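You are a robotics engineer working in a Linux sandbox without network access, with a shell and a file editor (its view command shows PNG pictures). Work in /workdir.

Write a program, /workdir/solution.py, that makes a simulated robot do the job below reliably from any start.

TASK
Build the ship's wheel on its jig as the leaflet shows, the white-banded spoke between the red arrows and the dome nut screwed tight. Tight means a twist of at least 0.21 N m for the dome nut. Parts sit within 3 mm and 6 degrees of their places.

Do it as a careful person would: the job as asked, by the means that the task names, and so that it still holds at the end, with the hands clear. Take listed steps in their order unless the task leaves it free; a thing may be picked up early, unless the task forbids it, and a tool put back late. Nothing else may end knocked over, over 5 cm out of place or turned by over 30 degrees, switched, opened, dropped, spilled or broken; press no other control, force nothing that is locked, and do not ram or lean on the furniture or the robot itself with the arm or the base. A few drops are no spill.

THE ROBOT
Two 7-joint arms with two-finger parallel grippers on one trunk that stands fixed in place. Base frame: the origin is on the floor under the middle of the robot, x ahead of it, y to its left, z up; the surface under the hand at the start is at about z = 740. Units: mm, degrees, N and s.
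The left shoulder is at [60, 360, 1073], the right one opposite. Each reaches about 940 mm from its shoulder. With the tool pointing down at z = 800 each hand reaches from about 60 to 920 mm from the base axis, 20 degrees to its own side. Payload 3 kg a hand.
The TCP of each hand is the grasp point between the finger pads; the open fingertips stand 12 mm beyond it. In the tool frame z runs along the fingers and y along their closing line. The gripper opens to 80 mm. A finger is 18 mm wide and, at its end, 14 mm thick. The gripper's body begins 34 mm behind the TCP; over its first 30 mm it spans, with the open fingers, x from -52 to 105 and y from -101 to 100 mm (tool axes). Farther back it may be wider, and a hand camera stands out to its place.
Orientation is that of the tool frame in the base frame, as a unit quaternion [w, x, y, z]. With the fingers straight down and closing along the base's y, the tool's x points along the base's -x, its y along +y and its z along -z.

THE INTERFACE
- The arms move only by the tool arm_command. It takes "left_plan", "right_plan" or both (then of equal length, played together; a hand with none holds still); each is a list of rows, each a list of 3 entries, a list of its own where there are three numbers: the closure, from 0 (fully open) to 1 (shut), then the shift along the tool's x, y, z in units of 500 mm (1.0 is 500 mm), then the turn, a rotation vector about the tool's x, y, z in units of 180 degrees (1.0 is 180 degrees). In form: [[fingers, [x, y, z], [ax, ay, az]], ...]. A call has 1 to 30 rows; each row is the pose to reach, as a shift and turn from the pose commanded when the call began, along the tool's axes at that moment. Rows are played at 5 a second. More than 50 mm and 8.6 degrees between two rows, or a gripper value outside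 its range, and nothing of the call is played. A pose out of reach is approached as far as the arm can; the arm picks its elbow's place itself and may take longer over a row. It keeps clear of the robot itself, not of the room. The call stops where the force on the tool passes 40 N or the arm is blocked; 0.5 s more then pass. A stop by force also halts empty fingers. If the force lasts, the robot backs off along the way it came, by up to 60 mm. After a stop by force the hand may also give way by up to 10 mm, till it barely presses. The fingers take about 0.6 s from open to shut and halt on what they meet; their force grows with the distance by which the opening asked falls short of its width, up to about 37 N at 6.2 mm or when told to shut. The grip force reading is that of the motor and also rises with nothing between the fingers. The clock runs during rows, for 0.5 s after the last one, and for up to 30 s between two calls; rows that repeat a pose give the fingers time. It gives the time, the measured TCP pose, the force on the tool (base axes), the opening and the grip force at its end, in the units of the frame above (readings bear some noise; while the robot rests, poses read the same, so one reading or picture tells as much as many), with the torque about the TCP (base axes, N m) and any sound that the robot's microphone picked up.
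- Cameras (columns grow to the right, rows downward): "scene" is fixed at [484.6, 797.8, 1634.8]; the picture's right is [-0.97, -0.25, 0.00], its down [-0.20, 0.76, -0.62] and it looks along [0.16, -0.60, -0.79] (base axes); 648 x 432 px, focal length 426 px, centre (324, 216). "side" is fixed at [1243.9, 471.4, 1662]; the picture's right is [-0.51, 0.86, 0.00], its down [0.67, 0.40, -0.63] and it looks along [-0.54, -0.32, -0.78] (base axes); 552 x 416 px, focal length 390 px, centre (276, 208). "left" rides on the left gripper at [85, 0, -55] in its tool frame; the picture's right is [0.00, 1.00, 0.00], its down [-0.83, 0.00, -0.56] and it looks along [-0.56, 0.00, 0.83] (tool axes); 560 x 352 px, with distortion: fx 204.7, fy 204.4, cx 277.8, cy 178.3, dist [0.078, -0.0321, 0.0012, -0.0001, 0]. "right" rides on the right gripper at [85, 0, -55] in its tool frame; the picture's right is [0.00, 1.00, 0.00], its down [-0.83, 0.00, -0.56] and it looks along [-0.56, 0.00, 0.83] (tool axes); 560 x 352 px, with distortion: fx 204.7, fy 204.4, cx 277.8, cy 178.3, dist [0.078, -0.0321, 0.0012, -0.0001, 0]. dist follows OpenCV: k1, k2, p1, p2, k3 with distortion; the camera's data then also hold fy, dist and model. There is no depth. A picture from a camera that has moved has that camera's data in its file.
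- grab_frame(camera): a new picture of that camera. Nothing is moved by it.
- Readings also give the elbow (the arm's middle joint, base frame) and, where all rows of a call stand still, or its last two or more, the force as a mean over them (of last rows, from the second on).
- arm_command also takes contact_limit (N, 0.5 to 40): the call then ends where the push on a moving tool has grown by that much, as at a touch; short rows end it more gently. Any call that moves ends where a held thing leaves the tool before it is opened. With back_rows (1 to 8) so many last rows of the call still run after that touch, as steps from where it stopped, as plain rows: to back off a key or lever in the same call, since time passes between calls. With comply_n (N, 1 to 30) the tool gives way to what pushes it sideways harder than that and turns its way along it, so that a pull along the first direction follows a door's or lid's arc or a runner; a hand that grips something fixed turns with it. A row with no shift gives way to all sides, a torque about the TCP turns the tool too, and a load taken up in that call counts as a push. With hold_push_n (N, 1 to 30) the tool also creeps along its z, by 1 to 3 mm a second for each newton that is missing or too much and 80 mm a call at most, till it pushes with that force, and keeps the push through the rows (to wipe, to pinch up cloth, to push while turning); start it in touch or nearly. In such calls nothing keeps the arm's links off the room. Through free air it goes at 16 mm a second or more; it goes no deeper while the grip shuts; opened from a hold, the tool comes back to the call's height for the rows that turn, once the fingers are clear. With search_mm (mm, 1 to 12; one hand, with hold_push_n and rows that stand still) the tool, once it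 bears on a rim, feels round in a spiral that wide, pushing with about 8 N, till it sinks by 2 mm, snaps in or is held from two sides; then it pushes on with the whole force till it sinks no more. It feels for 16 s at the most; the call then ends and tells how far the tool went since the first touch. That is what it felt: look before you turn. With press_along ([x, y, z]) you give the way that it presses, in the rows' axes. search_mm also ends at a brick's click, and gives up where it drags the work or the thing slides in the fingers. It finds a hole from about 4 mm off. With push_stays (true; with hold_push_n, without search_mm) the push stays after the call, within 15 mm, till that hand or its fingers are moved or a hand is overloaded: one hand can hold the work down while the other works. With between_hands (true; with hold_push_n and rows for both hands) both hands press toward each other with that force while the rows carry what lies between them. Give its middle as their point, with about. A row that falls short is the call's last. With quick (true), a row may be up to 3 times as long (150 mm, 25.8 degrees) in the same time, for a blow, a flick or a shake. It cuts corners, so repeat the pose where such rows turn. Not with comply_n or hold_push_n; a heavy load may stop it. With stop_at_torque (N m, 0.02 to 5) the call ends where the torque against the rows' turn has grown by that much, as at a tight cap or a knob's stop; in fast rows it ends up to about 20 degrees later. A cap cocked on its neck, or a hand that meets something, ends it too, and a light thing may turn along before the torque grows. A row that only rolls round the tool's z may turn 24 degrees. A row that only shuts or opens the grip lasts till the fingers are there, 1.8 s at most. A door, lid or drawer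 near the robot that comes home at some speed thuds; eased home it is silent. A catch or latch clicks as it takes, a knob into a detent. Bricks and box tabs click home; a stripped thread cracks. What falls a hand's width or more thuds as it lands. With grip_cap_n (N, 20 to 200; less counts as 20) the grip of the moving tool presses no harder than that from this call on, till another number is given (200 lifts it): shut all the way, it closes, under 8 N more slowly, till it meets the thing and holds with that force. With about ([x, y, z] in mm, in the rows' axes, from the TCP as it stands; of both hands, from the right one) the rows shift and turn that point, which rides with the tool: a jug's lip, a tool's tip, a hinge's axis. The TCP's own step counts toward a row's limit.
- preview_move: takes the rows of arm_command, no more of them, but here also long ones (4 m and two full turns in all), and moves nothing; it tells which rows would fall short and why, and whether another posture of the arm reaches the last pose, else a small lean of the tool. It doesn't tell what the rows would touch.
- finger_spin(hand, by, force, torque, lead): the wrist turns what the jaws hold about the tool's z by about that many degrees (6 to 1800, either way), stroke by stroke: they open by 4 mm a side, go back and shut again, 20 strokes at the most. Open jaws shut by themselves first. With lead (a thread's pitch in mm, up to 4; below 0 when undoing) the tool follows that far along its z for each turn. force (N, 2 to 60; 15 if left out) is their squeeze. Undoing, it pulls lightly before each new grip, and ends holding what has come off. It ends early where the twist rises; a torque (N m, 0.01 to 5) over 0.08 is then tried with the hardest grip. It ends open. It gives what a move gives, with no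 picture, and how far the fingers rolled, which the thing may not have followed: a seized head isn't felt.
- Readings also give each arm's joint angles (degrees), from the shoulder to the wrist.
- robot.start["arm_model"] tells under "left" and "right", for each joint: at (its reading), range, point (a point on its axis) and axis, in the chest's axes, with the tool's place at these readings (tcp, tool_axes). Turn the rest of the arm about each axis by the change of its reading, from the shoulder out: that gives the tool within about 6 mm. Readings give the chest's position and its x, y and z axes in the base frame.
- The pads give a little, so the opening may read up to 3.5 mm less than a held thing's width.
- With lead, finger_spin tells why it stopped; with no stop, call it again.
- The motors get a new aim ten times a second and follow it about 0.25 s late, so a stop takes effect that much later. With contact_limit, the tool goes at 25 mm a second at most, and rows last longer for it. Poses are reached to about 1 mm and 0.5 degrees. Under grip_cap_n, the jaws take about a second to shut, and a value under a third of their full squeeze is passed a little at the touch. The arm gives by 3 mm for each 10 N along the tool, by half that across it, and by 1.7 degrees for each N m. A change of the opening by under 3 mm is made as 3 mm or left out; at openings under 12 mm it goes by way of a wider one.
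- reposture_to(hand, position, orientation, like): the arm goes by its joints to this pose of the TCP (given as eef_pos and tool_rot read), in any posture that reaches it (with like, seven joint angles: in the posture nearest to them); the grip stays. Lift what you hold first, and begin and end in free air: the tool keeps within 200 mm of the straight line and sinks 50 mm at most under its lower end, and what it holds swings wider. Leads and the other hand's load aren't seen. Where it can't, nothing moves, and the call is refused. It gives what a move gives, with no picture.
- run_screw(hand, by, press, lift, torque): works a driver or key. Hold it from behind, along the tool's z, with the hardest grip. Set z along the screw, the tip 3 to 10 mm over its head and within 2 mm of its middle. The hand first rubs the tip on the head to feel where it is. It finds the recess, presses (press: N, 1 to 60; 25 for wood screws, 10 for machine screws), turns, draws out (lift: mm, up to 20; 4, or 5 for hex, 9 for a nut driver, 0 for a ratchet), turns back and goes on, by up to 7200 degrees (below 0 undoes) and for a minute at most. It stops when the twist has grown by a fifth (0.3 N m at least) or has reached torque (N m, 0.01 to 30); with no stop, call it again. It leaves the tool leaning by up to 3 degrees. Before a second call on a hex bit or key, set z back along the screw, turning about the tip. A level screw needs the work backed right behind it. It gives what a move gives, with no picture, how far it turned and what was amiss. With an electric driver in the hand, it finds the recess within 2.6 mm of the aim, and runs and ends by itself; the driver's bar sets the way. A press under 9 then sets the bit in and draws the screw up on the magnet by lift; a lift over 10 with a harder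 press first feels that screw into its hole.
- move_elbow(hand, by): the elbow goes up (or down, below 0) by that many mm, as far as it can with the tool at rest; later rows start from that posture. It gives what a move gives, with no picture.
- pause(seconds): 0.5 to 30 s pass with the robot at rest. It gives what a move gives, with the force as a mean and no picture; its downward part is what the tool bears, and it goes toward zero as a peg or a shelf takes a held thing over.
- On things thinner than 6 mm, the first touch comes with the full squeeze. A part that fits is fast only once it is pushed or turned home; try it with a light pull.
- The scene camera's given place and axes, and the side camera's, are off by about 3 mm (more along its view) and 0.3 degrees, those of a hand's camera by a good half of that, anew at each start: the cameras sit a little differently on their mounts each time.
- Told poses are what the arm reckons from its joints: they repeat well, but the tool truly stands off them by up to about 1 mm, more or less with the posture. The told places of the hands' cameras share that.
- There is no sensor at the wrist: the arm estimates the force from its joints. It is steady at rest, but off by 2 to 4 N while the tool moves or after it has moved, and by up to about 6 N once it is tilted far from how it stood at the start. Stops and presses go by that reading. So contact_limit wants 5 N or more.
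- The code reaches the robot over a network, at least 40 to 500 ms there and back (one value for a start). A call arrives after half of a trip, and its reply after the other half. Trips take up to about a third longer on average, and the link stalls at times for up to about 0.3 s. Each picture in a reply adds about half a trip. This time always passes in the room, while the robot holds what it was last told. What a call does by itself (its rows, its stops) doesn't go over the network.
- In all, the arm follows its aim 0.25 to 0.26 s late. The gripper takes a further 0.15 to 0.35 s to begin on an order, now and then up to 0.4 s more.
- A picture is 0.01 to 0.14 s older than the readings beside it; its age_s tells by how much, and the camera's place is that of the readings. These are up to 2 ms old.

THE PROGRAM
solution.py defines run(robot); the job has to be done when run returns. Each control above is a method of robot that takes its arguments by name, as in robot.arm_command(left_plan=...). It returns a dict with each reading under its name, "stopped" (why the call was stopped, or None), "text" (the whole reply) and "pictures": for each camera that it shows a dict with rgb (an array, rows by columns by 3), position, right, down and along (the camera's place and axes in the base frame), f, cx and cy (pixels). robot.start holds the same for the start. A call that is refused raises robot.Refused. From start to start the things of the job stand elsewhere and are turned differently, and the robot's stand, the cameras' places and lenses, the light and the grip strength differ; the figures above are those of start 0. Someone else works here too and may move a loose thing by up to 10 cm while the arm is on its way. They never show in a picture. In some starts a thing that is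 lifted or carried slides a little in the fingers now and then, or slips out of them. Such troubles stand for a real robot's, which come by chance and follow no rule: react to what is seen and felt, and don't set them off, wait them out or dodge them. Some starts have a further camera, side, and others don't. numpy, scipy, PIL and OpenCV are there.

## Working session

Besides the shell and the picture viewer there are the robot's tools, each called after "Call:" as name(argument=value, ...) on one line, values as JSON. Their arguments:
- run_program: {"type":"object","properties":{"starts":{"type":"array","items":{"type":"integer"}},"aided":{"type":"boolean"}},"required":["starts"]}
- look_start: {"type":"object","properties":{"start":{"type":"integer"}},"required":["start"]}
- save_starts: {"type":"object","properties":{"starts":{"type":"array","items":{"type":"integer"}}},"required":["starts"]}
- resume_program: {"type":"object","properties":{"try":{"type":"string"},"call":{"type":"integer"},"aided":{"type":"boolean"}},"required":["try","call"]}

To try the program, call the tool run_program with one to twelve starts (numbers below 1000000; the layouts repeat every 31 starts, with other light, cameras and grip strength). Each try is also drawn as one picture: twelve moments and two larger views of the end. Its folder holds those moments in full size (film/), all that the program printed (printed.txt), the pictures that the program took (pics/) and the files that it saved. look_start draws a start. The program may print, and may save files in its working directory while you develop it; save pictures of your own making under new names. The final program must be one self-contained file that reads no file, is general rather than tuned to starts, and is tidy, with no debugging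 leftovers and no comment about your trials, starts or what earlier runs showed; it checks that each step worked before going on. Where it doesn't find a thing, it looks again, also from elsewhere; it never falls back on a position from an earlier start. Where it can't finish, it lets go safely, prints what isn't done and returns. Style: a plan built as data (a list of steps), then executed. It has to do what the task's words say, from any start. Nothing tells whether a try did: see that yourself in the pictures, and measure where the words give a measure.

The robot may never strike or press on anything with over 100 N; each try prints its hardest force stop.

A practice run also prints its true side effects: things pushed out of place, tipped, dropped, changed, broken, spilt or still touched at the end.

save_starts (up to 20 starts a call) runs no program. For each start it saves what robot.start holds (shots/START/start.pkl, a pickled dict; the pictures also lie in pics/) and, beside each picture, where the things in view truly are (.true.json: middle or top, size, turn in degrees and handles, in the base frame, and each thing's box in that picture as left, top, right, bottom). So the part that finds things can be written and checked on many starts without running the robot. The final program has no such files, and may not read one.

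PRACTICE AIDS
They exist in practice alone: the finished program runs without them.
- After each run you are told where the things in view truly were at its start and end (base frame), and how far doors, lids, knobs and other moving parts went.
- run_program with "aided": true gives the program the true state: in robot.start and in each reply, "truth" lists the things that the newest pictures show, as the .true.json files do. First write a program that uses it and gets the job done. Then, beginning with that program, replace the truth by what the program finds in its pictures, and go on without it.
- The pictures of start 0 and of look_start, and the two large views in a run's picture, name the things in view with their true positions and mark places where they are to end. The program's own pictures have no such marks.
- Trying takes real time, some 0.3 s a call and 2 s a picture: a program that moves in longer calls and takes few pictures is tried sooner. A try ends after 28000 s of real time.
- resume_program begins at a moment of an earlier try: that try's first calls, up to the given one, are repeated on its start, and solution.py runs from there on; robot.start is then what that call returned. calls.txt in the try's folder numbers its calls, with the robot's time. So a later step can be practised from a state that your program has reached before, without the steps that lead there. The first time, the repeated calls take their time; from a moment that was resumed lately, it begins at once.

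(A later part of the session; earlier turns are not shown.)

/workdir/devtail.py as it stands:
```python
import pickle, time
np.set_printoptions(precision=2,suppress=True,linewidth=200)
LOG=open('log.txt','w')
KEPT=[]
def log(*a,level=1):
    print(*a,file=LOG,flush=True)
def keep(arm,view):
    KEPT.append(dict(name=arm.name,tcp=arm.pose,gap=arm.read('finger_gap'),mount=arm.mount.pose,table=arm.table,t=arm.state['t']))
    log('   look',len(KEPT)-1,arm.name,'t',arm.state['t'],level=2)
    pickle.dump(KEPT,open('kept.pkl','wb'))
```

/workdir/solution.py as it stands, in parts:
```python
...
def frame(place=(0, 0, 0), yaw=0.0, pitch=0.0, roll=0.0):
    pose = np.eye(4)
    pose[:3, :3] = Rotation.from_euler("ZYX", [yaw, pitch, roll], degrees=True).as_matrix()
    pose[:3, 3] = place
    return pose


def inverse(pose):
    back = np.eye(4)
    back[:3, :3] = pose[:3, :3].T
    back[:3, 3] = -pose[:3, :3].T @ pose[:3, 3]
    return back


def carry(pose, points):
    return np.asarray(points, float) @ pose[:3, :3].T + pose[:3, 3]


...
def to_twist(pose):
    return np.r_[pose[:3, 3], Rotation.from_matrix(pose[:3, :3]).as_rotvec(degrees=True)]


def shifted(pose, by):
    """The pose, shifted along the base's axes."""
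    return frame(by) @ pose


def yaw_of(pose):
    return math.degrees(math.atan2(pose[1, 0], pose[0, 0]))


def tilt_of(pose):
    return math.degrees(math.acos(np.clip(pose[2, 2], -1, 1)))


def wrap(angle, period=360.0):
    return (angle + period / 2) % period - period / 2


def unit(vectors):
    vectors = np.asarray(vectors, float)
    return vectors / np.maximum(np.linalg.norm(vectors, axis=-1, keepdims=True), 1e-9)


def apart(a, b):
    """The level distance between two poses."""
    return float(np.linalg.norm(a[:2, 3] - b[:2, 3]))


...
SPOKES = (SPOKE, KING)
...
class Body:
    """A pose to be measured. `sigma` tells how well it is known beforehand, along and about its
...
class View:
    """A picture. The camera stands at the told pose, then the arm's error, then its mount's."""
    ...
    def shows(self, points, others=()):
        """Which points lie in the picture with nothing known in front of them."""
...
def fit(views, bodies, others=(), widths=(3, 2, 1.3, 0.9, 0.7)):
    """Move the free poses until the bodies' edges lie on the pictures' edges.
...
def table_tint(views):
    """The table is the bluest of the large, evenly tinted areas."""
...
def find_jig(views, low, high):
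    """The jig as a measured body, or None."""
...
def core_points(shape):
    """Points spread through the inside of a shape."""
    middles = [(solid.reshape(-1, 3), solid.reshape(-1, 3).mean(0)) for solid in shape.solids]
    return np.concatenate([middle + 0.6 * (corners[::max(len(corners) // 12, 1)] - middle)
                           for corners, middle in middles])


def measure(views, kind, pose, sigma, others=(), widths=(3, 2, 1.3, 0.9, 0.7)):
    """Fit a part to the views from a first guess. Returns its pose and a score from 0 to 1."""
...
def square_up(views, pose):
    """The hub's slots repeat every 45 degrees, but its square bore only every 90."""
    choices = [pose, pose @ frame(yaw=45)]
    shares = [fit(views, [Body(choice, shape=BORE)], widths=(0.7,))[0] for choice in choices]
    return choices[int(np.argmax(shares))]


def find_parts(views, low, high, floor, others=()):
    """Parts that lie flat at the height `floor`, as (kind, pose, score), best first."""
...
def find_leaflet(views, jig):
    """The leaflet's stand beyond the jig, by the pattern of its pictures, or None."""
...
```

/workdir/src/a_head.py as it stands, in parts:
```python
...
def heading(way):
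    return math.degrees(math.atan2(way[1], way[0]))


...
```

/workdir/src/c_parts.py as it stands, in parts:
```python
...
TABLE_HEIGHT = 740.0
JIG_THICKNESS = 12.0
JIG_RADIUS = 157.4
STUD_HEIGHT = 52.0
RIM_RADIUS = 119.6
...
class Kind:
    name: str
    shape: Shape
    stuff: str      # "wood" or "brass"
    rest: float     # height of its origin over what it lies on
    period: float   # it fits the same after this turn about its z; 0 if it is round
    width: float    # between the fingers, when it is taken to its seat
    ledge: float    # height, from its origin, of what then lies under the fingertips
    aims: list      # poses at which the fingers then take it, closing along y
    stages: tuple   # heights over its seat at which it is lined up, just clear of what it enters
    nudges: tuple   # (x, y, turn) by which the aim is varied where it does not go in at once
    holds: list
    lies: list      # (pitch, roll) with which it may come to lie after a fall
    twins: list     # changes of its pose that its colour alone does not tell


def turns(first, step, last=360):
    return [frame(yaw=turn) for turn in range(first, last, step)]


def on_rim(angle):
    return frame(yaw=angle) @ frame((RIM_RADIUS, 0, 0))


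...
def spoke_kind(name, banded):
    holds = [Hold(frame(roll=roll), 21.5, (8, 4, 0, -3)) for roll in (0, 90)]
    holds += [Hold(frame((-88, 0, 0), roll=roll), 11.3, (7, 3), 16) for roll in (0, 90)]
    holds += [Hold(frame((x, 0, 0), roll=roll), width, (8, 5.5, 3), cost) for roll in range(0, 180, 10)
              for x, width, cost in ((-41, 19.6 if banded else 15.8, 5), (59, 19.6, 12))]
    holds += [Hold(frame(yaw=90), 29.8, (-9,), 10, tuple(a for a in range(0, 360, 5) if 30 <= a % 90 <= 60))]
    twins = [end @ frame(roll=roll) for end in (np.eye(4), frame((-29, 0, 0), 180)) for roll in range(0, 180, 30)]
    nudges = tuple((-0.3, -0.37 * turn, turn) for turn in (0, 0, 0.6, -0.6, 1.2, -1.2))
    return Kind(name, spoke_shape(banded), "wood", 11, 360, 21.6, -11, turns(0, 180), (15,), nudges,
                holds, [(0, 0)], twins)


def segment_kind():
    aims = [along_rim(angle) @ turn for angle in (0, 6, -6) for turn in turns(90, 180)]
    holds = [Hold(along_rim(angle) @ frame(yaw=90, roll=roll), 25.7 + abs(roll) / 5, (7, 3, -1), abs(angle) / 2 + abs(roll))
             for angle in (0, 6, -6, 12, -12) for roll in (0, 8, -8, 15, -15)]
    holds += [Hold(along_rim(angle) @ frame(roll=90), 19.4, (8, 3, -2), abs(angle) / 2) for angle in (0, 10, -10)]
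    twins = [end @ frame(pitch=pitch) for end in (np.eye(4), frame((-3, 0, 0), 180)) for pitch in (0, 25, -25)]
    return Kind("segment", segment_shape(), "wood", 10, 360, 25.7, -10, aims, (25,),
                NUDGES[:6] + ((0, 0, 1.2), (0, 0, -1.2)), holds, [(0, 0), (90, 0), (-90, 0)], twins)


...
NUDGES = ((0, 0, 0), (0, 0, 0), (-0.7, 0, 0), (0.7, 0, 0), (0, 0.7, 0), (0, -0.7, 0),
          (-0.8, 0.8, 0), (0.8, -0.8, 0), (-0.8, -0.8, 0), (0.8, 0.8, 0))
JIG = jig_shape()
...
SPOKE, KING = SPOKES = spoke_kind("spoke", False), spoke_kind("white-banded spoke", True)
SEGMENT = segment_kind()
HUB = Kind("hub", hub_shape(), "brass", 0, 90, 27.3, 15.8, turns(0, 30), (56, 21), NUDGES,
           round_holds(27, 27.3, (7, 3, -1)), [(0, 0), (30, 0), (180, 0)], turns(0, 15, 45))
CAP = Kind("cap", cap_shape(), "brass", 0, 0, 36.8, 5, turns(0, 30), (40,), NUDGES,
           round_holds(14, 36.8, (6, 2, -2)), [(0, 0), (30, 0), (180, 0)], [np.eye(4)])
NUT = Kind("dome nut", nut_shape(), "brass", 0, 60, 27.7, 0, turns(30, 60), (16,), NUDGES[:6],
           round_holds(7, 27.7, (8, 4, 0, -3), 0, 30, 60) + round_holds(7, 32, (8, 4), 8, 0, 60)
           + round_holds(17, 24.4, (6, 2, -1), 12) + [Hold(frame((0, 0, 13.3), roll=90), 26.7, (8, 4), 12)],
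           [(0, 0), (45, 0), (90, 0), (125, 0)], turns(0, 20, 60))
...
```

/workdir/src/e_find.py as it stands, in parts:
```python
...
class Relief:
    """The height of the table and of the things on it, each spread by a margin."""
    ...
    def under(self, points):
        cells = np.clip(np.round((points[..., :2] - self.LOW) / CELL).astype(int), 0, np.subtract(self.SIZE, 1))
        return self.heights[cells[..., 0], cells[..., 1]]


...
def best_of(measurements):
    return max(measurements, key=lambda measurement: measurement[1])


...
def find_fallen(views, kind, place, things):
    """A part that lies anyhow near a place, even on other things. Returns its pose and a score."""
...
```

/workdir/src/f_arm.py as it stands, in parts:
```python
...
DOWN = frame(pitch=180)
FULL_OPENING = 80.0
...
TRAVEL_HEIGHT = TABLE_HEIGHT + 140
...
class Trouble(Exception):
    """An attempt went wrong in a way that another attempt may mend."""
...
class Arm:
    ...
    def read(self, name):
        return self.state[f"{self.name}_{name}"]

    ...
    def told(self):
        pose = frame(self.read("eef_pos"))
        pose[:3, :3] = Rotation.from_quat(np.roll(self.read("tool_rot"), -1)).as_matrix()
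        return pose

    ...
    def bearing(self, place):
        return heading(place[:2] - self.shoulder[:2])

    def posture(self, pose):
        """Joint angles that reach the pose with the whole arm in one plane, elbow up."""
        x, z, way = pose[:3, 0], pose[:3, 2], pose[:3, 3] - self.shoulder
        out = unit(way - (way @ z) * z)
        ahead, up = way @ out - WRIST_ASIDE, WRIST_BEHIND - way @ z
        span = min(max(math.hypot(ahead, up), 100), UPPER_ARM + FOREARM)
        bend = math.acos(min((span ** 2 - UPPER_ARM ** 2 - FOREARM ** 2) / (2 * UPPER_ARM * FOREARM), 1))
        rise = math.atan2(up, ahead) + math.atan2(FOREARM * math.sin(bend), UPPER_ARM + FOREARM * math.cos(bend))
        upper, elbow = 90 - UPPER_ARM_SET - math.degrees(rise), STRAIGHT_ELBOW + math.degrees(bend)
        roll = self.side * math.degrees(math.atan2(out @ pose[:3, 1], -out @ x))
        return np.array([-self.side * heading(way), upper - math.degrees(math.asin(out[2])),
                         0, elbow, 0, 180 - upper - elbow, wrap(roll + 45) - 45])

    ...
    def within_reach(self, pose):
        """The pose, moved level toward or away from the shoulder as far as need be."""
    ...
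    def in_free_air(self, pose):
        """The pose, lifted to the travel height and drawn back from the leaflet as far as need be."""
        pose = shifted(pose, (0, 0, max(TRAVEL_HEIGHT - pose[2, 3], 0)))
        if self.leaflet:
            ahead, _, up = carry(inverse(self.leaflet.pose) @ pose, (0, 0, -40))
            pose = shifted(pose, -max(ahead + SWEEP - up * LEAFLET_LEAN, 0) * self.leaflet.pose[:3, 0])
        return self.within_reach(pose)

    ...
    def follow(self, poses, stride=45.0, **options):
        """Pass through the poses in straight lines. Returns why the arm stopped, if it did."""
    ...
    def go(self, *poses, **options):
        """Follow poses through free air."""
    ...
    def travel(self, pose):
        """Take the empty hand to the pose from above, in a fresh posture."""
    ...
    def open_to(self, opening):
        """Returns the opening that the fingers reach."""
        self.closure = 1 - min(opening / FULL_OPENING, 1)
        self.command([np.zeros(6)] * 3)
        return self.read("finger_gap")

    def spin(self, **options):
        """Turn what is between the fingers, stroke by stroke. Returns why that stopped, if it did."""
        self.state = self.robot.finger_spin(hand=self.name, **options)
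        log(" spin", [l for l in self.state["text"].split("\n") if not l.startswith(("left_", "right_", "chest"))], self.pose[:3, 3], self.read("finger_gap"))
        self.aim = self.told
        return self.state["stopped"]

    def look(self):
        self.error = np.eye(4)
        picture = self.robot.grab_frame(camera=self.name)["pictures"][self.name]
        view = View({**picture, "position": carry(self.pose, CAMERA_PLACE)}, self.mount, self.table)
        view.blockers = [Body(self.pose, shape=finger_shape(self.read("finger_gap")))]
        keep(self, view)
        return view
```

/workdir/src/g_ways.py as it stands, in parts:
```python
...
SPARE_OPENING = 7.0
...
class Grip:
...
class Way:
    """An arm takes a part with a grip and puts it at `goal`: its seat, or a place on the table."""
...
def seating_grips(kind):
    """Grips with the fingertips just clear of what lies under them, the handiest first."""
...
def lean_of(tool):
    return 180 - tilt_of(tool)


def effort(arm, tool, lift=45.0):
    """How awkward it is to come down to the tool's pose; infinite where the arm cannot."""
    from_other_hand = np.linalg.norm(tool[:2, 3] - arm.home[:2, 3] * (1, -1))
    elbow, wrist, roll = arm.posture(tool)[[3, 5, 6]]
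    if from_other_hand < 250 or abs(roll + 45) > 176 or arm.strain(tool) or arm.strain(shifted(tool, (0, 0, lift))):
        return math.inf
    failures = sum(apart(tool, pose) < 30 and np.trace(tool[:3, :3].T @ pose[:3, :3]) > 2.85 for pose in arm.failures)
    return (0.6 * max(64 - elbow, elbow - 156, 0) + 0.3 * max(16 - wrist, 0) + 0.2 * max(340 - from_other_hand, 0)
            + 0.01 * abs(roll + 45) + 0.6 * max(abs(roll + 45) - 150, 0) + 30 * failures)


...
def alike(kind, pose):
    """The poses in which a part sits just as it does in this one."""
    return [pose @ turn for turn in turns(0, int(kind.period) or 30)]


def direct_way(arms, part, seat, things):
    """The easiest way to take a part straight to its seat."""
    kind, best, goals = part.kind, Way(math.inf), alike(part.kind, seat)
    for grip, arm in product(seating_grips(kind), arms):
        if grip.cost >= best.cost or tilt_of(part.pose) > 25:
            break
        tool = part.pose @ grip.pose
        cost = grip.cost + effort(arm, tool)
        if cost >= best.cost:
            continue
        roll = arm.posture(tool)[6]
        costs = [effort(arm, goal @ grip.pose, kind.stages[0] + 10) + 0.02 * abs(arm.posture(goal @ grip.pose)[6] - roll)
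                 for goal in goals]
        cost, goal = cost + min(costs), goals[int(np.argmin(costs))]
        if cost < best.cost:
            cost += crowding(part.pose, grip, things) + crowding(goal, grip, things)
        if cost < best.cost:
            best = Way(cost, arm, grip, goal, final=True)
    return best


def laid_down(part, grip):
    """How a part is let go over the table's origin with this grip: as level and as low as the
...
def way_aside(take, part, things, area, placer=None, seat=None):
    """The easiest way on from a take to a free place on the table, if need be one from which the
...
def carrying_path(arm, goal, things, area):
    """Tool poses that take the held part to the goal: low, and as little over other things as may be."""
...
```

```bash
cd /workdir && sed -i 's/math.atan2(out @ pose\[:3, 1\], -out @ x)/math.atan2(-out @ y, -out @ x)/; s/        x, z, way = pose\[:3, 0\], pose\[:3, 2\], pose\[:3, 3\] - self.shoulder/        (x, y, z), way = pose[:3, :3].T, pose[:3, 3] - self.shoulder/' src/f_arm.py && python3 - <<'E'
p='src/c_parts.py';s=open(p).read()
s=s.replace("    stages: tuple   # heights over its seat at which it is lined up, just clear of what it enters\n","    stages: list    # heights over its seat: it is lined up at the first of a pair and lowered to the second\n")
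s=s.replace("turns(0, 180), (15,), nudges","turns(0, 180), [(15, -0.5)], nudges").replace("aims, (25,),","aims, [(25, -0.5)],")
s=s.replace("(56, 21), NUDGES","[(56, 24), (21, -0.5)], NUDGES").replace("(40,), NUDGES","[(40, -0.5)], NUDGES").replace("(16,), NUDGES","[(16, 7.5)], NUDGES")
open(p,'w').write(s)
p='src/g_ways.py';s=open(p).read()
s=s.replace("kind.stages[0] + 10","kind.stages[0][0] + 10")
s=s.replace('''def effort(''','''def lifted(tool, by):
    """The tool's pose, moved up as straight as may be with something between its fingers."""
    closing = tool[:3, 1]
    return shifted(tool, by * unit((0, 0, 1) - closing[2] * closing))


def effort(''',1)
open(p,'w').write(s)
E
cat > src/h_scene.py <<'E'
# ---------------------------------------------------------------------------------------------
# The plan

@dataclass(frozen=True, eq=False)
class Step:
    action: str          # "seat", "screw on" or "check"
    kind: Kind = None
    angle: float = 0.0   # of its seat, anticlockwise from the red arrows

    def __str__(self):
        place = f" at {self.angle:g} degrees" if self.kind and self.kind.stuff == "wood" else ""
        return f"{self.action} the {self.kind.name if self.kind else 'wheel'}{place}"


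PLAN = [
    Step("seat", HUB),
    Step("seat", KING, 0),
    *(Step("seat", SPOKE, angle) for angle in (90, 180, 270)),
    *(Step("seat", SPOKE, angle) for angle in (45, 135, 225, 315)),
    *(Step("seat", SEGMENT, angle) for angle in (22.5, 112.5, 202.5, 292.5)),
    *(Step("seat", SEGMENT, angle) for angle in (67.5, 157.5, 247.5, 337.5)),
    Step("check"),
    Step("seat", CAP),
    Step("screw on", NUT),
    Step("check"),
]


# ---------------------------------------------------------------------------------------------
# What is known of the table

SURVEY_HEIGHT = TABLE_HEIGHT + 220
SEAT_HEIGHTS = {HUB: 0.0, CAP: 16.5, NUT: 41.0}

# Views over the table, as (x, y, turn) from the middle of the jig
SURVEY = {"left": [(-60, 400, -100), (-130, 310, 0), (70, 310, 0)],
          "right": [(70, -260, 0), (-130, -220, 0), (-80, -430, 100), (60, -450, 0)]}

# Where a lost part is looked for, from where it was last
SEARCH = [(0, 0), (30, -30), (0, 170), (0, -170), (-150, 85), (-150, -85), (150, 85), (150, -85)]


def nearest_alike(kind, seat, pose):
    """The seat, turned as near to the pose as makes no difference to the part."""
    turn = yaw_of(pose) - yaw_of(seat)
    return seat @ frame(yaw=turn - (wrap(turn, kind.period) if kind.period else 0))


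def settled(kind, pose):
    """A measured pose with the wood's upper face up, and exactly flat if it lies so."""
    if kind.stuff == "wood" and pose[2, 2] < 0:
        pose = pose @ frame(roll=180)
    points = core_points(kind.shape)
    for floor in (TABLE_HEIGHT, TABLE_HEIGHT + JIG_THICKNESS):
        flat = frame((*pose[:2, 3], floor + kind.rest), yaw_of(pose))
        if np.linalg.norm(carry(flat, points) - carry(pose, points), axis=1).max() < 2.5:
            return flat
    return pose


class Scene:
    def __init__(self, robot):
        self.robot = robot
        self.arms = [Arm(robot, "left"), Arm(robot, "right")]
        self.jig = self.leaflet = None
        self.area = None    # an outline that is known to lie on the table
        self.loose = []     # parts that lie about, where their poses tell
        self.lost = []      # parts that are no longer where their poses tell
        self.seated = {}    # parts by the step that placed them
        self.surveys = 0

    def things(self, but=None):
        return [thing for thing in (self.jig, self.leaflet, *self.seated.values(), *self.loose)
                if thing and thing is not but]

    def lose(self, part):
        self.loose = [other for other in self.loose if other is not part]
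        self.seated = {step: other for step, other in self.seated.items() if other is not part}
        self.lost.append(part)

    # Looking

    def use(self, arm):
        """Only one arm is over the table at a time."""
        for other in self.arms:
            if other is not arm and np.linalg.norm((other.pose - other.home)[:3, 3]) > 20:
                other.travel(other.home)

    def view_from(self, arm, place, yaw):
        self.use(arm)
        arm.travel(arm.in_free_air(frame(place, yaw) @ DOWN))
        return arm.look()

    def views_round(self, place):
        """Views of a place from three sides, by the nearer arm."""
        arm = min(self.arms, key=lambda arm: np.linalg.norm(place - arm.shoulder[:2]))
        return [self.view_from(arm, (*place, TRAVEL_HEIGHT), arm.bearing(place) + arm.side * roll)
                for roll in (75, -45, -165)]

    def locate_jig(self):
        fixed = [View(self.robot.grab_frame(camera="scene")["pictures"]["scene"])]
        for arm, place in zip(self.arms * 2, ((450, 100), (450, -100), (450, 300), (450, -300))):
            view = self.view_from(arm, (*place, TABLE_HEIGHT + 280), 0)
            jig = find_jig([view], (200, -600), (1050, 700)) or find_jig([view] + fixed, (200, -600), (1050, 700))
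            if jig:
                self.jig = Body(frame((*jig.pose[:2, 3], TABLE_HEIGHT + JIG_THICKNESS), yaw_of(jig.pose)), shape=JIG)
                return view
        raise Trouble("the jig was not found")

    def calibrate(self, arm):
        """Four views round the jig tell how the hand's camera sits on its mount."""
        views = [self.view_from(arm, (*self.jig.pose[:2, 3], TRAVEL_HEIGHT), arm.side * yaw)
                 for yaw in (45, -45, -135, -205)]
        arm.mount.sigma[:] = (2, 2, 2, 0.3, 0.3, 0.3)
        jig = Body(self.jig.pose, (3, 3, 0, 0, 0, 1), JIG)
        share = fit(views, [jig])[0]
        arm.mount.sigma[:] = 0
        log("calibrated", arm.name, to_twist(jig.pose), arm.mount.twist, share)
        if share < 0.5:
            raise Trouble("the jig could not be measured")
        self.jig = Body(jig.pose, shape=JIG)
        return views

    def overview(self, arm):
        """Views of the arm's side of the table, from somewhat other places each time."""
        x, y = self.jig.pose[:2, 3] + ((0, 0), (-50, 50), (-20, -40))[self.surveys % 3]
        return [self.view_from(arm, (x + dx, y + dy, SURVEY_HEIGHT), yaw) for dx, dy, yaw in SURVEY[arm.name]]

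    def survey(self):
        """Find the jig and all that lies round it."""
        first, views = self.locate_jig(), []
        for arm in self.arms:
            own = self.calibrate(arm) + self.overview(arm)
            arm.table = table_tint(own)
            for view in own:
                view.table = arm.table
            views += own
        self.take_stock([first] + views)

    def survey_again(self):
        self.take_stock([view for arm in self.arms for view in self.overview(arm)]
                        + self.views_round(self.jig.pose[:2, 3]))

    def take_stock(self, views):
        """Replace what is known of the loose parts by what the views show."""
        self.surveys += 1
        self.leaflet = self.leaflet or find_leaflet(views, self.jig)
        for arm in self.arms:
            arm.leaflet = self.leaflet
        wanted = Counter(step.kind for step in PLAN if step not in self.seated)
        middle, self.loose = self.jig.pose[:2, 3], []
        standing = Relief(self.things(), 1)
        for part in find_parts(views, middle + (-290, -660), middle + (340, 620)):
            if wanted[part.kind] and standing.under(part.pose[:3, 3]) == TABLE_HEIGHT:
                wanted[part.kind] -= 1
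                self.loose.append(part)
        places = [thing.pose[:2, 3] for thing in self.things()] + ([] if self.area is None else list(self.area[:, 0]))
        self.area = cv2.convexHull(np.float32(places))
        log("stock", [(p.kind.name[:3], *p.pose[:2, 3].round().astype(int).tolist()) for p in self.loose], "missing", {k.name: n for k, n in wanted.items() if k and n})

    def find_lost(self):
        """Look for each lost part, first where it was last and then round about."""
        while self.lost:
            part = self.lost[0]
            for offset in SEARCH:
                place = part.pose[:2, 3] + offset
                if any(offset) and cv2.pointPolygonTest(self.area, tuple(place), True) < -90:
                    continue
                views = self.views_round(place)
                pose, score = find_fallen(views, part.kind, place, self.things())
                log(" search", part.kind.name, place, None if pose is None else to_twist(settled(part.kind, pose)), round(score, 2))
                if score > 0.55:
                    part.pose = settled(part.kind, square_up(views, pose) if part.kind is HUB else pose)
                    self.loose.append(part)
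                    self.recheck(views)
                    break
            self.lost.remove(part)

    def recheck(self, views):
        """Measure the known parts that the views show well, in case they were moved."""
        steps = {part: step for step, part in self.seated.items()}
        for part in self.loose + list(steps):
            others, core = self.things(part), carry(part.pose, core_points(part.shape))
            near = [view for view in views if apart(view.pose, part.pose) < 230 and view.shows(core, others).mean() > 0.5]
            if len(near) < 2:
                continue
            pose, score = measure(near, part.kind, part.pose, (3, 3, 3, 4, 4, 4), others)
            log("   recheck", part.kind.name, steps[part].angle if part in steps else "loose", self.misfit(steps[part], pose) if part in steps else to_twist(inverse(part.pose) @ pose), round(score, 2))
            if score < 0.3 or part in steps and score > 0.55 and not self.in_place(steps[part], pose):
                log("MOVED", part.kind.name)
                self.lose(part)
            elif score > 0.55 and part not in steps:
                part.pose = settled(part.kind, pose)

    def sight(self, arm, others):
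        """A picture at the jig, by which the arm's reckoning is corrected."""
        view = arm.look()
        view.told.sigma[:] = (0.7, 0.7, 0.7, 0.1, 0.1, 0.1)
        share = fit([view], [self.jig], [*self.things(self.jig), *others], (2, *FINE))[0]
        view.told.sigma[:] = 0
        view.told.twist *= share > 0.4
        arm.error = view.told.pose @ inverse(view.told.prior)
        log("  sight", round(share, 2), view.told.twist)
        return view

    def refresh(self, view, part, others=()):
        """Measure a seated part again."""
        play = (0.15, 0.15, 0, 0, 0, 0.7) if part.kind is HUB else (0.5, 0.5, 0, 0, 0, 0.4)
        pose, score = measure([view], part.kind, part.pose, play, [*self.things(part), *others], FINE)
        log("   refresh", part.kind.name, to_twist(inverse(part.pose) @ pose)[[0, 1, 5]], round(score, 2))
        if score > 0.6:
            part.pose = pose

    # Seats

    def neighbours(self, step):
        """The seated parts that decide where this one has to go."""
        if step.kind is SEGMENT:
            return [part for turn in (-22.5, 22.5) for other, part in self.seated.items()
                    if other.kind in SPOKES and abs(wrap(other.angle - step.angle - turn)) < 1]
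        return [part for other, part in self.seated.items() if other.kind is HUB and step.kind in SPOKES]

    def nominal_seat(self, step):
        if step.kind in SEAT_HEIGHTS:
            return self.jig.pose @ frame((0, 0, SEAT_HEIGHTS[step.kind]))
        return self.jig.pose @ on_rim(step.angle) @ frame((0, 0, step.kind.rest))

    def seat(self, step):
        """The seat as the parts round it really lie."""
        seat, near = self.nominal_seat(step), self.neighbours(step)
        if step.kind in SPOKES and near:
            hub = near[0].pose
            slot = hub @ frame(yaw=45 * round((yaw_of(seat) - yaw_of(hub)) / 45))
            inner, outer = carry(slot, (31, 0, 0))[:2], carry(seat, (21, 0, 0))[:2]
            return frame((*(outer - 21.3 * unit(outer - inner)), seat[2, 3]), heading(outer - inner))
        if len(near) == 2:
            first, second = (part.pose[:2, 3] for part in near)
            chord = frame((*(first + second) / 2, seat[2, 3]), heading(second - first) - 90)
            return chord @ frame((RIM_RADIUS * (1 - math.cos(math.radians(22.5))), 0, 0))
        return seat

    def misfit(self, step, pose):
        return to_twist(inverse(nearest_alike(step.kind, self.nominal_seat(step), pose)) @ pose)

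    def in_place(self, step, pose):
        misfit = self.misfit(step, pose)
        return np.linalg.norm(misfit[:3]) < 2.7 and np.linalg.norm(misfit[3:]) < 5
E
rm src/h_job.py; cat > src/i_job.py <<'E'
# ---------------------------------------------------------------------------------------------
# Carrying out the plan

ATTEMPTS = 12
LOOK_HEIGHT = 65.0
TOUCH = 6.0
THREAD_PITCH = 1.25
TWIST = 0.3

# Ways in which a part may have slid in the fingers, in the tool's axes
SLIDES = [frame((0, 0, 7)), frame((7, 0, 0)), frame((-7, 0, 0)), frame(pitch=9), frame(pitch=-9)]


class Job(Scene):
    def __init__(self, robot):
        super().__init__(robot)
        self.checked = set()
        self.tight = False

    def undone(self):
        return [step for step in PLAN if step not in self.seated and step not in self.checked]

    def build(self):
        attempts = Counter()
        while self.undone():
            step = self.undone()[0]
            attempts[step] += 1
            if attempts[step] > ATTEMPTS:
                return
            log("STEP", step)
            try:
                self.free_hands()
                if self.area is None:
                    self.survey()
                self.find_lost()
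                if step is self.undone()[0]:
                    self.attempt(step)
            except Trouble as trouble:
                log("TROUBLE", trouble)
                print(f"{step}: {trouble}")

    def finish(self):
        for _ in range(4):
            try:
                self.free_hands()
                self.use(None)
                return
            except Trouble as trouble:
                log("TROUBLE", trouble)
                print(f"clearing the hands: {trouble}")

    def attempt(self, step):
        if step.action == "check":
            self.recheck(self.views_round(self.jig.pose[:2, 3]))
            if not self.lost:
                self.checked.add(step)
            return
        part = self.choose(step)
        if self.in_place(step, part.pose) and (step.action == "seat" or self.tight):
            return self.accept(step, part)
        if step.kind in (HUB, *SPOKES) and any(other.kind is CAP for other in self.seated):
            raise Trouble("it lies under the cap")
        way = self.way_for(step, part, self.arms)
        self.inspect(part, way)
        arm, way = way.arm, self.way_for(step, part, [way.arm])
        self.pick(part, way)
        if not way.final:
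            return self.lay_down(arm, way.goal)
        self.insert(step, way)
        self.let_go(arm)
        if step.action == "screw on":
            self.screw(arm, part)
        self.back_off(arm)
        self.confirm(step, part, arm)

    # Choosing

    def choose(self, step):
        """The loose part that suits this step best, with an eye on the steps to come."""
        parts = [part for part in self.loose if part.kind is step.kind]
        if not parts:
            self.survey_again()
            raise Trouble(f"no {step.kind.name} was in sight")
        strays = [part for part in parts
                  if part.pose[2, 3] > TABLE_HEIGHT + part.kind.rest + 3 or apart(part.pose, self.jig.pose) < JIG_RADIUS + 20]
        parts = strays or parts
        steps = [other for other in self.undone() if other.kind is step.kind][:len(parts)]
        costs = [[min(direct_way(self.arms, part, self.seat(other), self.things(part) if other is step else []).cost, 80)
                  for part in parts] for other in steps]
        return parts[linear_sum_assignment(costs)[1][0]]

    def way_for(self, step, part, arms):
        """Straight to the seat if that can be done, else by way of a better place on the table."""
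        things, seat = self.things(part), self.seat(step)
        way = direct_way(arms, part, seat, things)
        if way.cost > 70:
            placers = [arm for arm in self.arms if any(effort(arm, goal @ grip.pose) < math.inf for goal in
                                                       alike(part.kind, seat) for grip in seating_grips(part.kind))]
            ways = [way_aside(take, part, things, self.area, placer, seat)
                    for arm in arms for take in ways_to_take(arm, part, things) for placer in placers]
            way = min([way] + ways, key=lambda other: other.cost + 40 * (not other.final))
        if way.cost == math.inf:
            self.lose(part)
            raise Trouble(f"there is no way to take the {part.kind.name}")
        log(" way", way.arm.name, round(way.cost), "final" if way.final else ("relay", way.goal[:2, 3].round(), round(tilt_of(way.goal)), to_twist(way.grip.pose).round(), way.grip.width), part.pose[:2, 3], "lean", round(lean_of(part.pose @ way.grip.pose)), way.arm.posture(part.pose @ way.grip.pose).round()[[3, 5, 6]], way.arm.posture(way.goal @ way.grip.pose).round()[[3, 5, 6]])
        return way

    # Taking and laying down

    def inspect(self, part, way):
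        """Measure the part from just above."""
        arm = way.arm
        self.use(arm)
        arm.travel(arm.within_reach(lifted(part.pose @ way.grip.pose, LOOK_HEIGHT)))
        view = arm.look()
        pose, score = measure([view], part.kind, part.pose, (3, 3, 0.7, 0, 0, 4), self.things(part))
        log(" inspect", to_twist(inverse(part.pose) @ pose), round(score, 2))
        if score < 0.5:
            self.lose(part)
            raise Trouble(f"the {part.kind.name} is no longer where it was")
        part.pose = square_up([view], pose) if part.kind is HUB else pose

    def pick(self, part, way):
        arm, tool = way.arm, part.pose @ way.grip.pose
        above = arm.within_reach(lifted(tool, LOOK_HEIGHT))
        if np.linalg.norm(to_twist(inverse(arm.pose) @ tool)[3:]) > 25:
            arm.travel(above)
        arm.open_to(way.grip.width + SPARE_OPENING)
        arm.go(above, lifted(tool, 32))
        stopped = arm.follow([tool], stride=5, contact_limit=10)
        log(" down", stopped, to_twist(inverse(tool) @ arm.pose), arm.read("force"), arm.read("finger_gap"))
        if stopped or abs(arm.open_to(0) - way.grip.width) > 4.5:
            arm.failures.append(tool)
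            self.lose(part)
            raise Trouble(f"the fingers did not get hold of the {part.kind.name}")
        log(" gap", arm.read("finger_gap"), arm.read("grip_force"))
        x, y, z = carry(inverse(self.jig.pose), part.pose[:3, 3])
        if part.kind is NUT and math.hypot(x, y) < 5 and z < STUD_HEIGHT:
            self.unscrew(arm)
        self.loose.remove(part)
        arm.part, arm.held = part, inverse(way.grip.pose)

    def bring(self, arm, goal):
        path = carrying_path(arm, goal, self.things(), self.area)
        log(" path", len(path), [round(pose[2, 3]) for pose in path[::3]])
        arm.go(*path)
        log(" brought", np.round(arm.read("joint angles")), arm.read("finger_gap"))

    def lower(self, arm, pose, stride=1.3):
        """Lower the held part to the pose. Returns how far above it the part was stopped."""
        stopped = arm.follow([pose @ inverse(arm.held)], stride=stride, contact_limit=TOUCH)
        log("  lower", "STOP" if stopped else "", to_twist(inverse(pose) @ arm.pose @ arm.held), arm.read("force"))
        return (arm.pose @ arm.held - pose)[2, 3]

    def let_go(self, arm):
        """Count the held part as lying where it is now."""
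        part, arm.part = arm.part, None
        part.pose = arm.pose @ arm.held
        self.loose.append(part)
        return part

    def back_off(self, arm):
        """Open the fingers just enough, take them up, and then open them wide."""
        if arm.closure == 1 and arm.read("finger_gap") > 6:
            arm.open_to(arm.read("finger_gap") + SPARE_OPENING)
        arm.go(arm.within_reach(lifted(arm.pose, 30)), arm.within_reach(lifted(arm.pose, LOOK_HEIGHT)))
        arm.open_to(FULL_OPENING)

    def lay_down(self, arm, goal):
        self.bring(arm, shifted(goal, (0, 0, 22)))
        self.lower(arm, shifted(goal, (0, 0, -0.5)), stride=3)
        self.lose(self.let_go(arm))
        self.back_off(arm)

    def free_hands(self):
        """After an attempt that went wrong: lay down what is still held, and get clear."""
        for arm in self.arms:
            if arm.part and arm.open_to(0) < 6:
                log("DROPPED", arm.part.kind.name, to_twist(arm.pose @ arm.held), "jig", to_twist(inverse(self.jig.pose) @ arm.pose @ arm.held)[:3])
                self.lose(self.let_go(arm))
            if arm.part:
                part, grip = arm.part, Grip(inverse(arm.held), arm.read("finger_gap"))
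                part.pose = arm.pose @ arm.held
                laid = laid_down(part, grip)[1]
                way = Way(math.inf) if laid is None else way_aside(Way(0, arm, grip, laid), part, self.things(), self.area)
                self.lay_down(arm, way.goal if way.arm else shifted(part.pose, (0, 0, TABLE_HEIGHT - part.pose[2, 3])))
            if arm.closure > 0:
                self.back_off(arm)

    # Seating

    def measure_held(self, arm, near):
        """Measure how the part sits in the fingers, and the seated parts just before the camera."""
        part, kind = arm.part, arm.part.kind
        part.pose = arm.pose @ arm.held
        view = self.sight(arm, [part])
        tries = []
        for slide in [np.eye(4)] + SLIDES:
            tries.append(measure([view], kind, arm.pose @ slide @ arm.held, (2, 2, 2, 3, 3, 3), self.things()))
            if tries[0][1] > 0.78:
                break
        part.pose, score = best_of(tries)
        log("  held", to_twist(inverse(arm.pose @ arm.held) @ part.pose), round(score, 2), [round(t[1], 2) for t in tries[:-1]], "slid" if np.linalg.norm(to_twist(inverse(arm.pose @ arm.held) @ part.pose)) > 3.5 else "")
        if score < 0.5:
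            raise Trouble(f"the {kind.name} cannot be made out in the fingers")
        arm.held = inverse(arm.pose) @ part.pose
        for other in near:
            if apart(other.pose, view.pose) < 70:
                self.refresh(view, other, [part])

    def enter(self, step, arm, high, low):
        """Line the held part up over its seat at the height `high` and lower it to `low`."""
        for x, y, turn in step.kind.nudges:
            self.measure_held(arm, self.neighbours(step))
            goal = nearest_alike(step.kind, self.seat(step), arm.part.pose) @ frame((x, y, 0), turn)
            arm.go(shifted(goal, (0, 0, high)) @ inverse(arm.held))
            if self.lower(arm, shifted(goal, (0, 0, low))) < 3:
                return
            log("  BLOCKED")
            arm.go(shifted(arm.pose, (0, 0, (goal - arm.pose @ arm.held)[2, 3] + high + 2)))
        raise Trouble(f"the {step.kind.name} does not go in")

    def insert(self, step, way):
        outward = 6 if step.kind in SPOKES else 0
        self.bring(way.arm, way.goal @ frame((outward, 0, step.kind.stages[0][0] + 7)))
        for high, low in step.kind.stages:
            self.enter(step, way.arm, high, low)

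    def confirm(self, step, part, arm):
        """Look at the part from above; it counts as seated only if it is seen in its place."""
        near = self.neighbours(step)
        middle = np.mean([thing.pose[:2, 3] for thing in (part, *near)], axis=0)
        arm.go(arm.within_reach(shifted(arm.pose, (*middle - part.pose[:2, 3], 0))))
        view = self.sight(arm, [])
        part.pose, score = measure([view], part.kind, part.pose, (1.5, 1.5, 2, 2, 2, 2), self.things(part))
        log(" confirm", self.misfit(step, part.pose), round(score, 2))
        if score < 0.55 or not self.in_place(step, part.pose):
            self.lose(part)
            raise Trouble(f"the {part.kind.name} is not seen in its place")
        self.accept(step, part)
        for other in [part] + near if part.kind.period > 60 else []:
            self.refresh(view, other)
        log(" nominal", self.misfit(step, part.pose)[[0, 1, 5]])

    def accept(self, step, part):
        part.pose = frame((*part.pose[:2, 3], self.nominal_seat(step)[2, 3]), yaw_of(part.pose))
        self.loose.remove(part)
        self.seated[step] = part

    # The nut

    def screw(self, arm, nut):
        """Run the nut down, and see that it sinks, until it stands the twist twice in a row."""
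        start, firm = nut.pose[2, 3], 0
        for count in range(9):
            stopped = arm.spin(by=720, force=20, torque=TWIST, lead=THREAD_PITCH)
            firm = firm + 1 if "rose to the torque" in (stopped or "") else 0
            view, guess = self.sight(arm, []), frame((*self.jig.pose[:2, 3], (arm.pose @ arm.held)[2, 3]))
            nut.pose, score = best_of(measure([view], NUT, guess @ twin, (0.5, 0.5, 3, 2, 2, 12), self.things(nut))
                                      for twin in NUT.twins)
            log("  nut", to_twist(inverse(self.jig.pose) @ nut.pose), round(score, 2))
            self.tight = firm > 1
            if self.tight:
                return
            if score < 0.4 or count and nut.pose[2, 3] > start - 1.5:
                break
        self.lose(nut)
        raise Trouble("the dome nut does not run down its thread")

    def unscrew(self, arm):
        """Take a nut that sits on the stud off it."""
        self.tight = False
        for _ in range(3):
            arm.spin(by=-1800, force=20, torque=2 * TWIST, lead=-THREAD_PITCH)
            if arm.read("finger_gap") < NUT.width + 6:
                return
        raise Trouble("the dome nut does not come off")


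def run(robot):
    job = Job(robot)
    job.build()
    job.finish()
    for step in job.undone():
        print(f"not done: {step}")
    log("END", [str(step) for step in job.undone()])
E
sed -i 's#^sed -n.*#sed -n "/${2:-^stock}/,\\$p" runs/$1*/log.txt | grep -v -E "^ *(cmd|swing|look)" | cut -c1-${3:-190}#' L
cat > R <<'E'
#!/bin/bash
for r in "$@"; do for d in runs/$r*; do echo "== $d"; grep -E 'STEP|TROUBLE|BLOCK|DROP|MOVED|END|lag|relay|slid$| search|missing \{.+\}' $d/log.txt | sed -E "s/ degrees//; s/STEP (seat|screw on) the (white-banded )?//; s/STEP check the wheel/chk/; s/spoke at /s/; s/segment at /g/; s/^ *way (left|right) ([0-9]+) \('relay'.*/ RELAY \1 \2/; s/^ *held (\[[^]]*\]).*/ slid\1/; s/^stock.*missing/MISSING/; s/  +/ /g" | cut -c1-150 | tr '\n' ';'; echo; done; done
E
python3 build.py devtail.py && python3 -c "
import solution" && rm -f log.txt && cat p2.py | head -50
```

```text
exec(open('p1.py').read().replace("if __name__=='__main__':","if 0:"))
for s,a in((22,-22.5),(15,-22.5),(15,22.5)):
  J,P=layout(s);things=[Body(J,shape=JIG),Part(HUB,J)]+[Part(SPOKE,seat(J,SPOKE,b)) for b in range(0,360,45)]
  S=seat(J,SEGMENT,a);print(s,a)
  for arm in arms:
    for c,g in grips_of(SEGMENT):
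        t=S@g;j=arm.posture(t)
        if j[3]>30: print('  ',arm.name,'%.0f'%c,g[:3,3],'tilt %.0f'%(180-tilt_of(g)),'camera up' if t[2,0]>0 else 'down',j.round(),'%.0f %.0f'%(effort(arm,t),crowding(SEGMENT,t,things)))
```

```bash
cd /workdir && sed -n 1,22p p1.py | cut -c1-220
```

```text
exec(open('dev.py').read())
L={**pickle.load(open('lay0.pkl','rb')),**pickle.load(open('lay1.pkl','rb'))}
class Rb: start=pickle.load(open('shots/0/start.pkl','rb'))
arms=[Arm(Rb,'left'),Arm(Rb,'right')]
def layout(s):
    J,F=L[s];J=frame([round((J[0,3]-35)/50)*50+35,round((J[1,3]-20)/50)*50+20,752])
    P=[]
    for t in truth(s):
        if any(np.linalg.norm(np.array(t['centre'][:2])-q.c)<5 for q in P): continue
        k=SPOKE if 'spoke' in t['name'] else SEGMENT if 'segment' in t['name'] else HUB
        p=frame([*t['centre'][:2],740+k.rest],t['yaw'])
        if k is SPOKE:p=p@frame((15.0,0,0))
        P.append(Part(k,p,'king' in t['name']));P[-1].c=np.array(t['centre'][:2])
    for name,p,sc in F:
        k={k.name:k for k in KINDS}[name]
        if k in(SEGMENT,CAP,NUT) and all(np.linalg.norm(p[:2,3]-q.c)>45 for q in P) and sum(q.kind is k for q in P)<(8 if k is SEGMENT else 1) and p[0,3]<J[0,3]+330 and p[1,3]<J[1,3]+150:
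            P.append(Part(k,p));P[-1].c=p[:2,3]
    return J,P
STEPS=[(HUB,0)]+[(SPOKE,a) for a in(0,90,180,270,45,135,225,315)]+[(SEGMENT,a+22.5) for a in(0,90,180,270,45,135,225,315)]+[(CAP,0),(NUT,0)]
def seat(J,k,a): return J@frame(yaw=a)@frame((RIM_RADIUS,0,k.rest)) if k in(SPOKE,SEGMENT) else J@frame((0,0,{HUB:0,CAP:16.5,NUT:50}[k]))
if __name__=='__main__':
  for s in range(int(sys.argv[1]),31,2):
```

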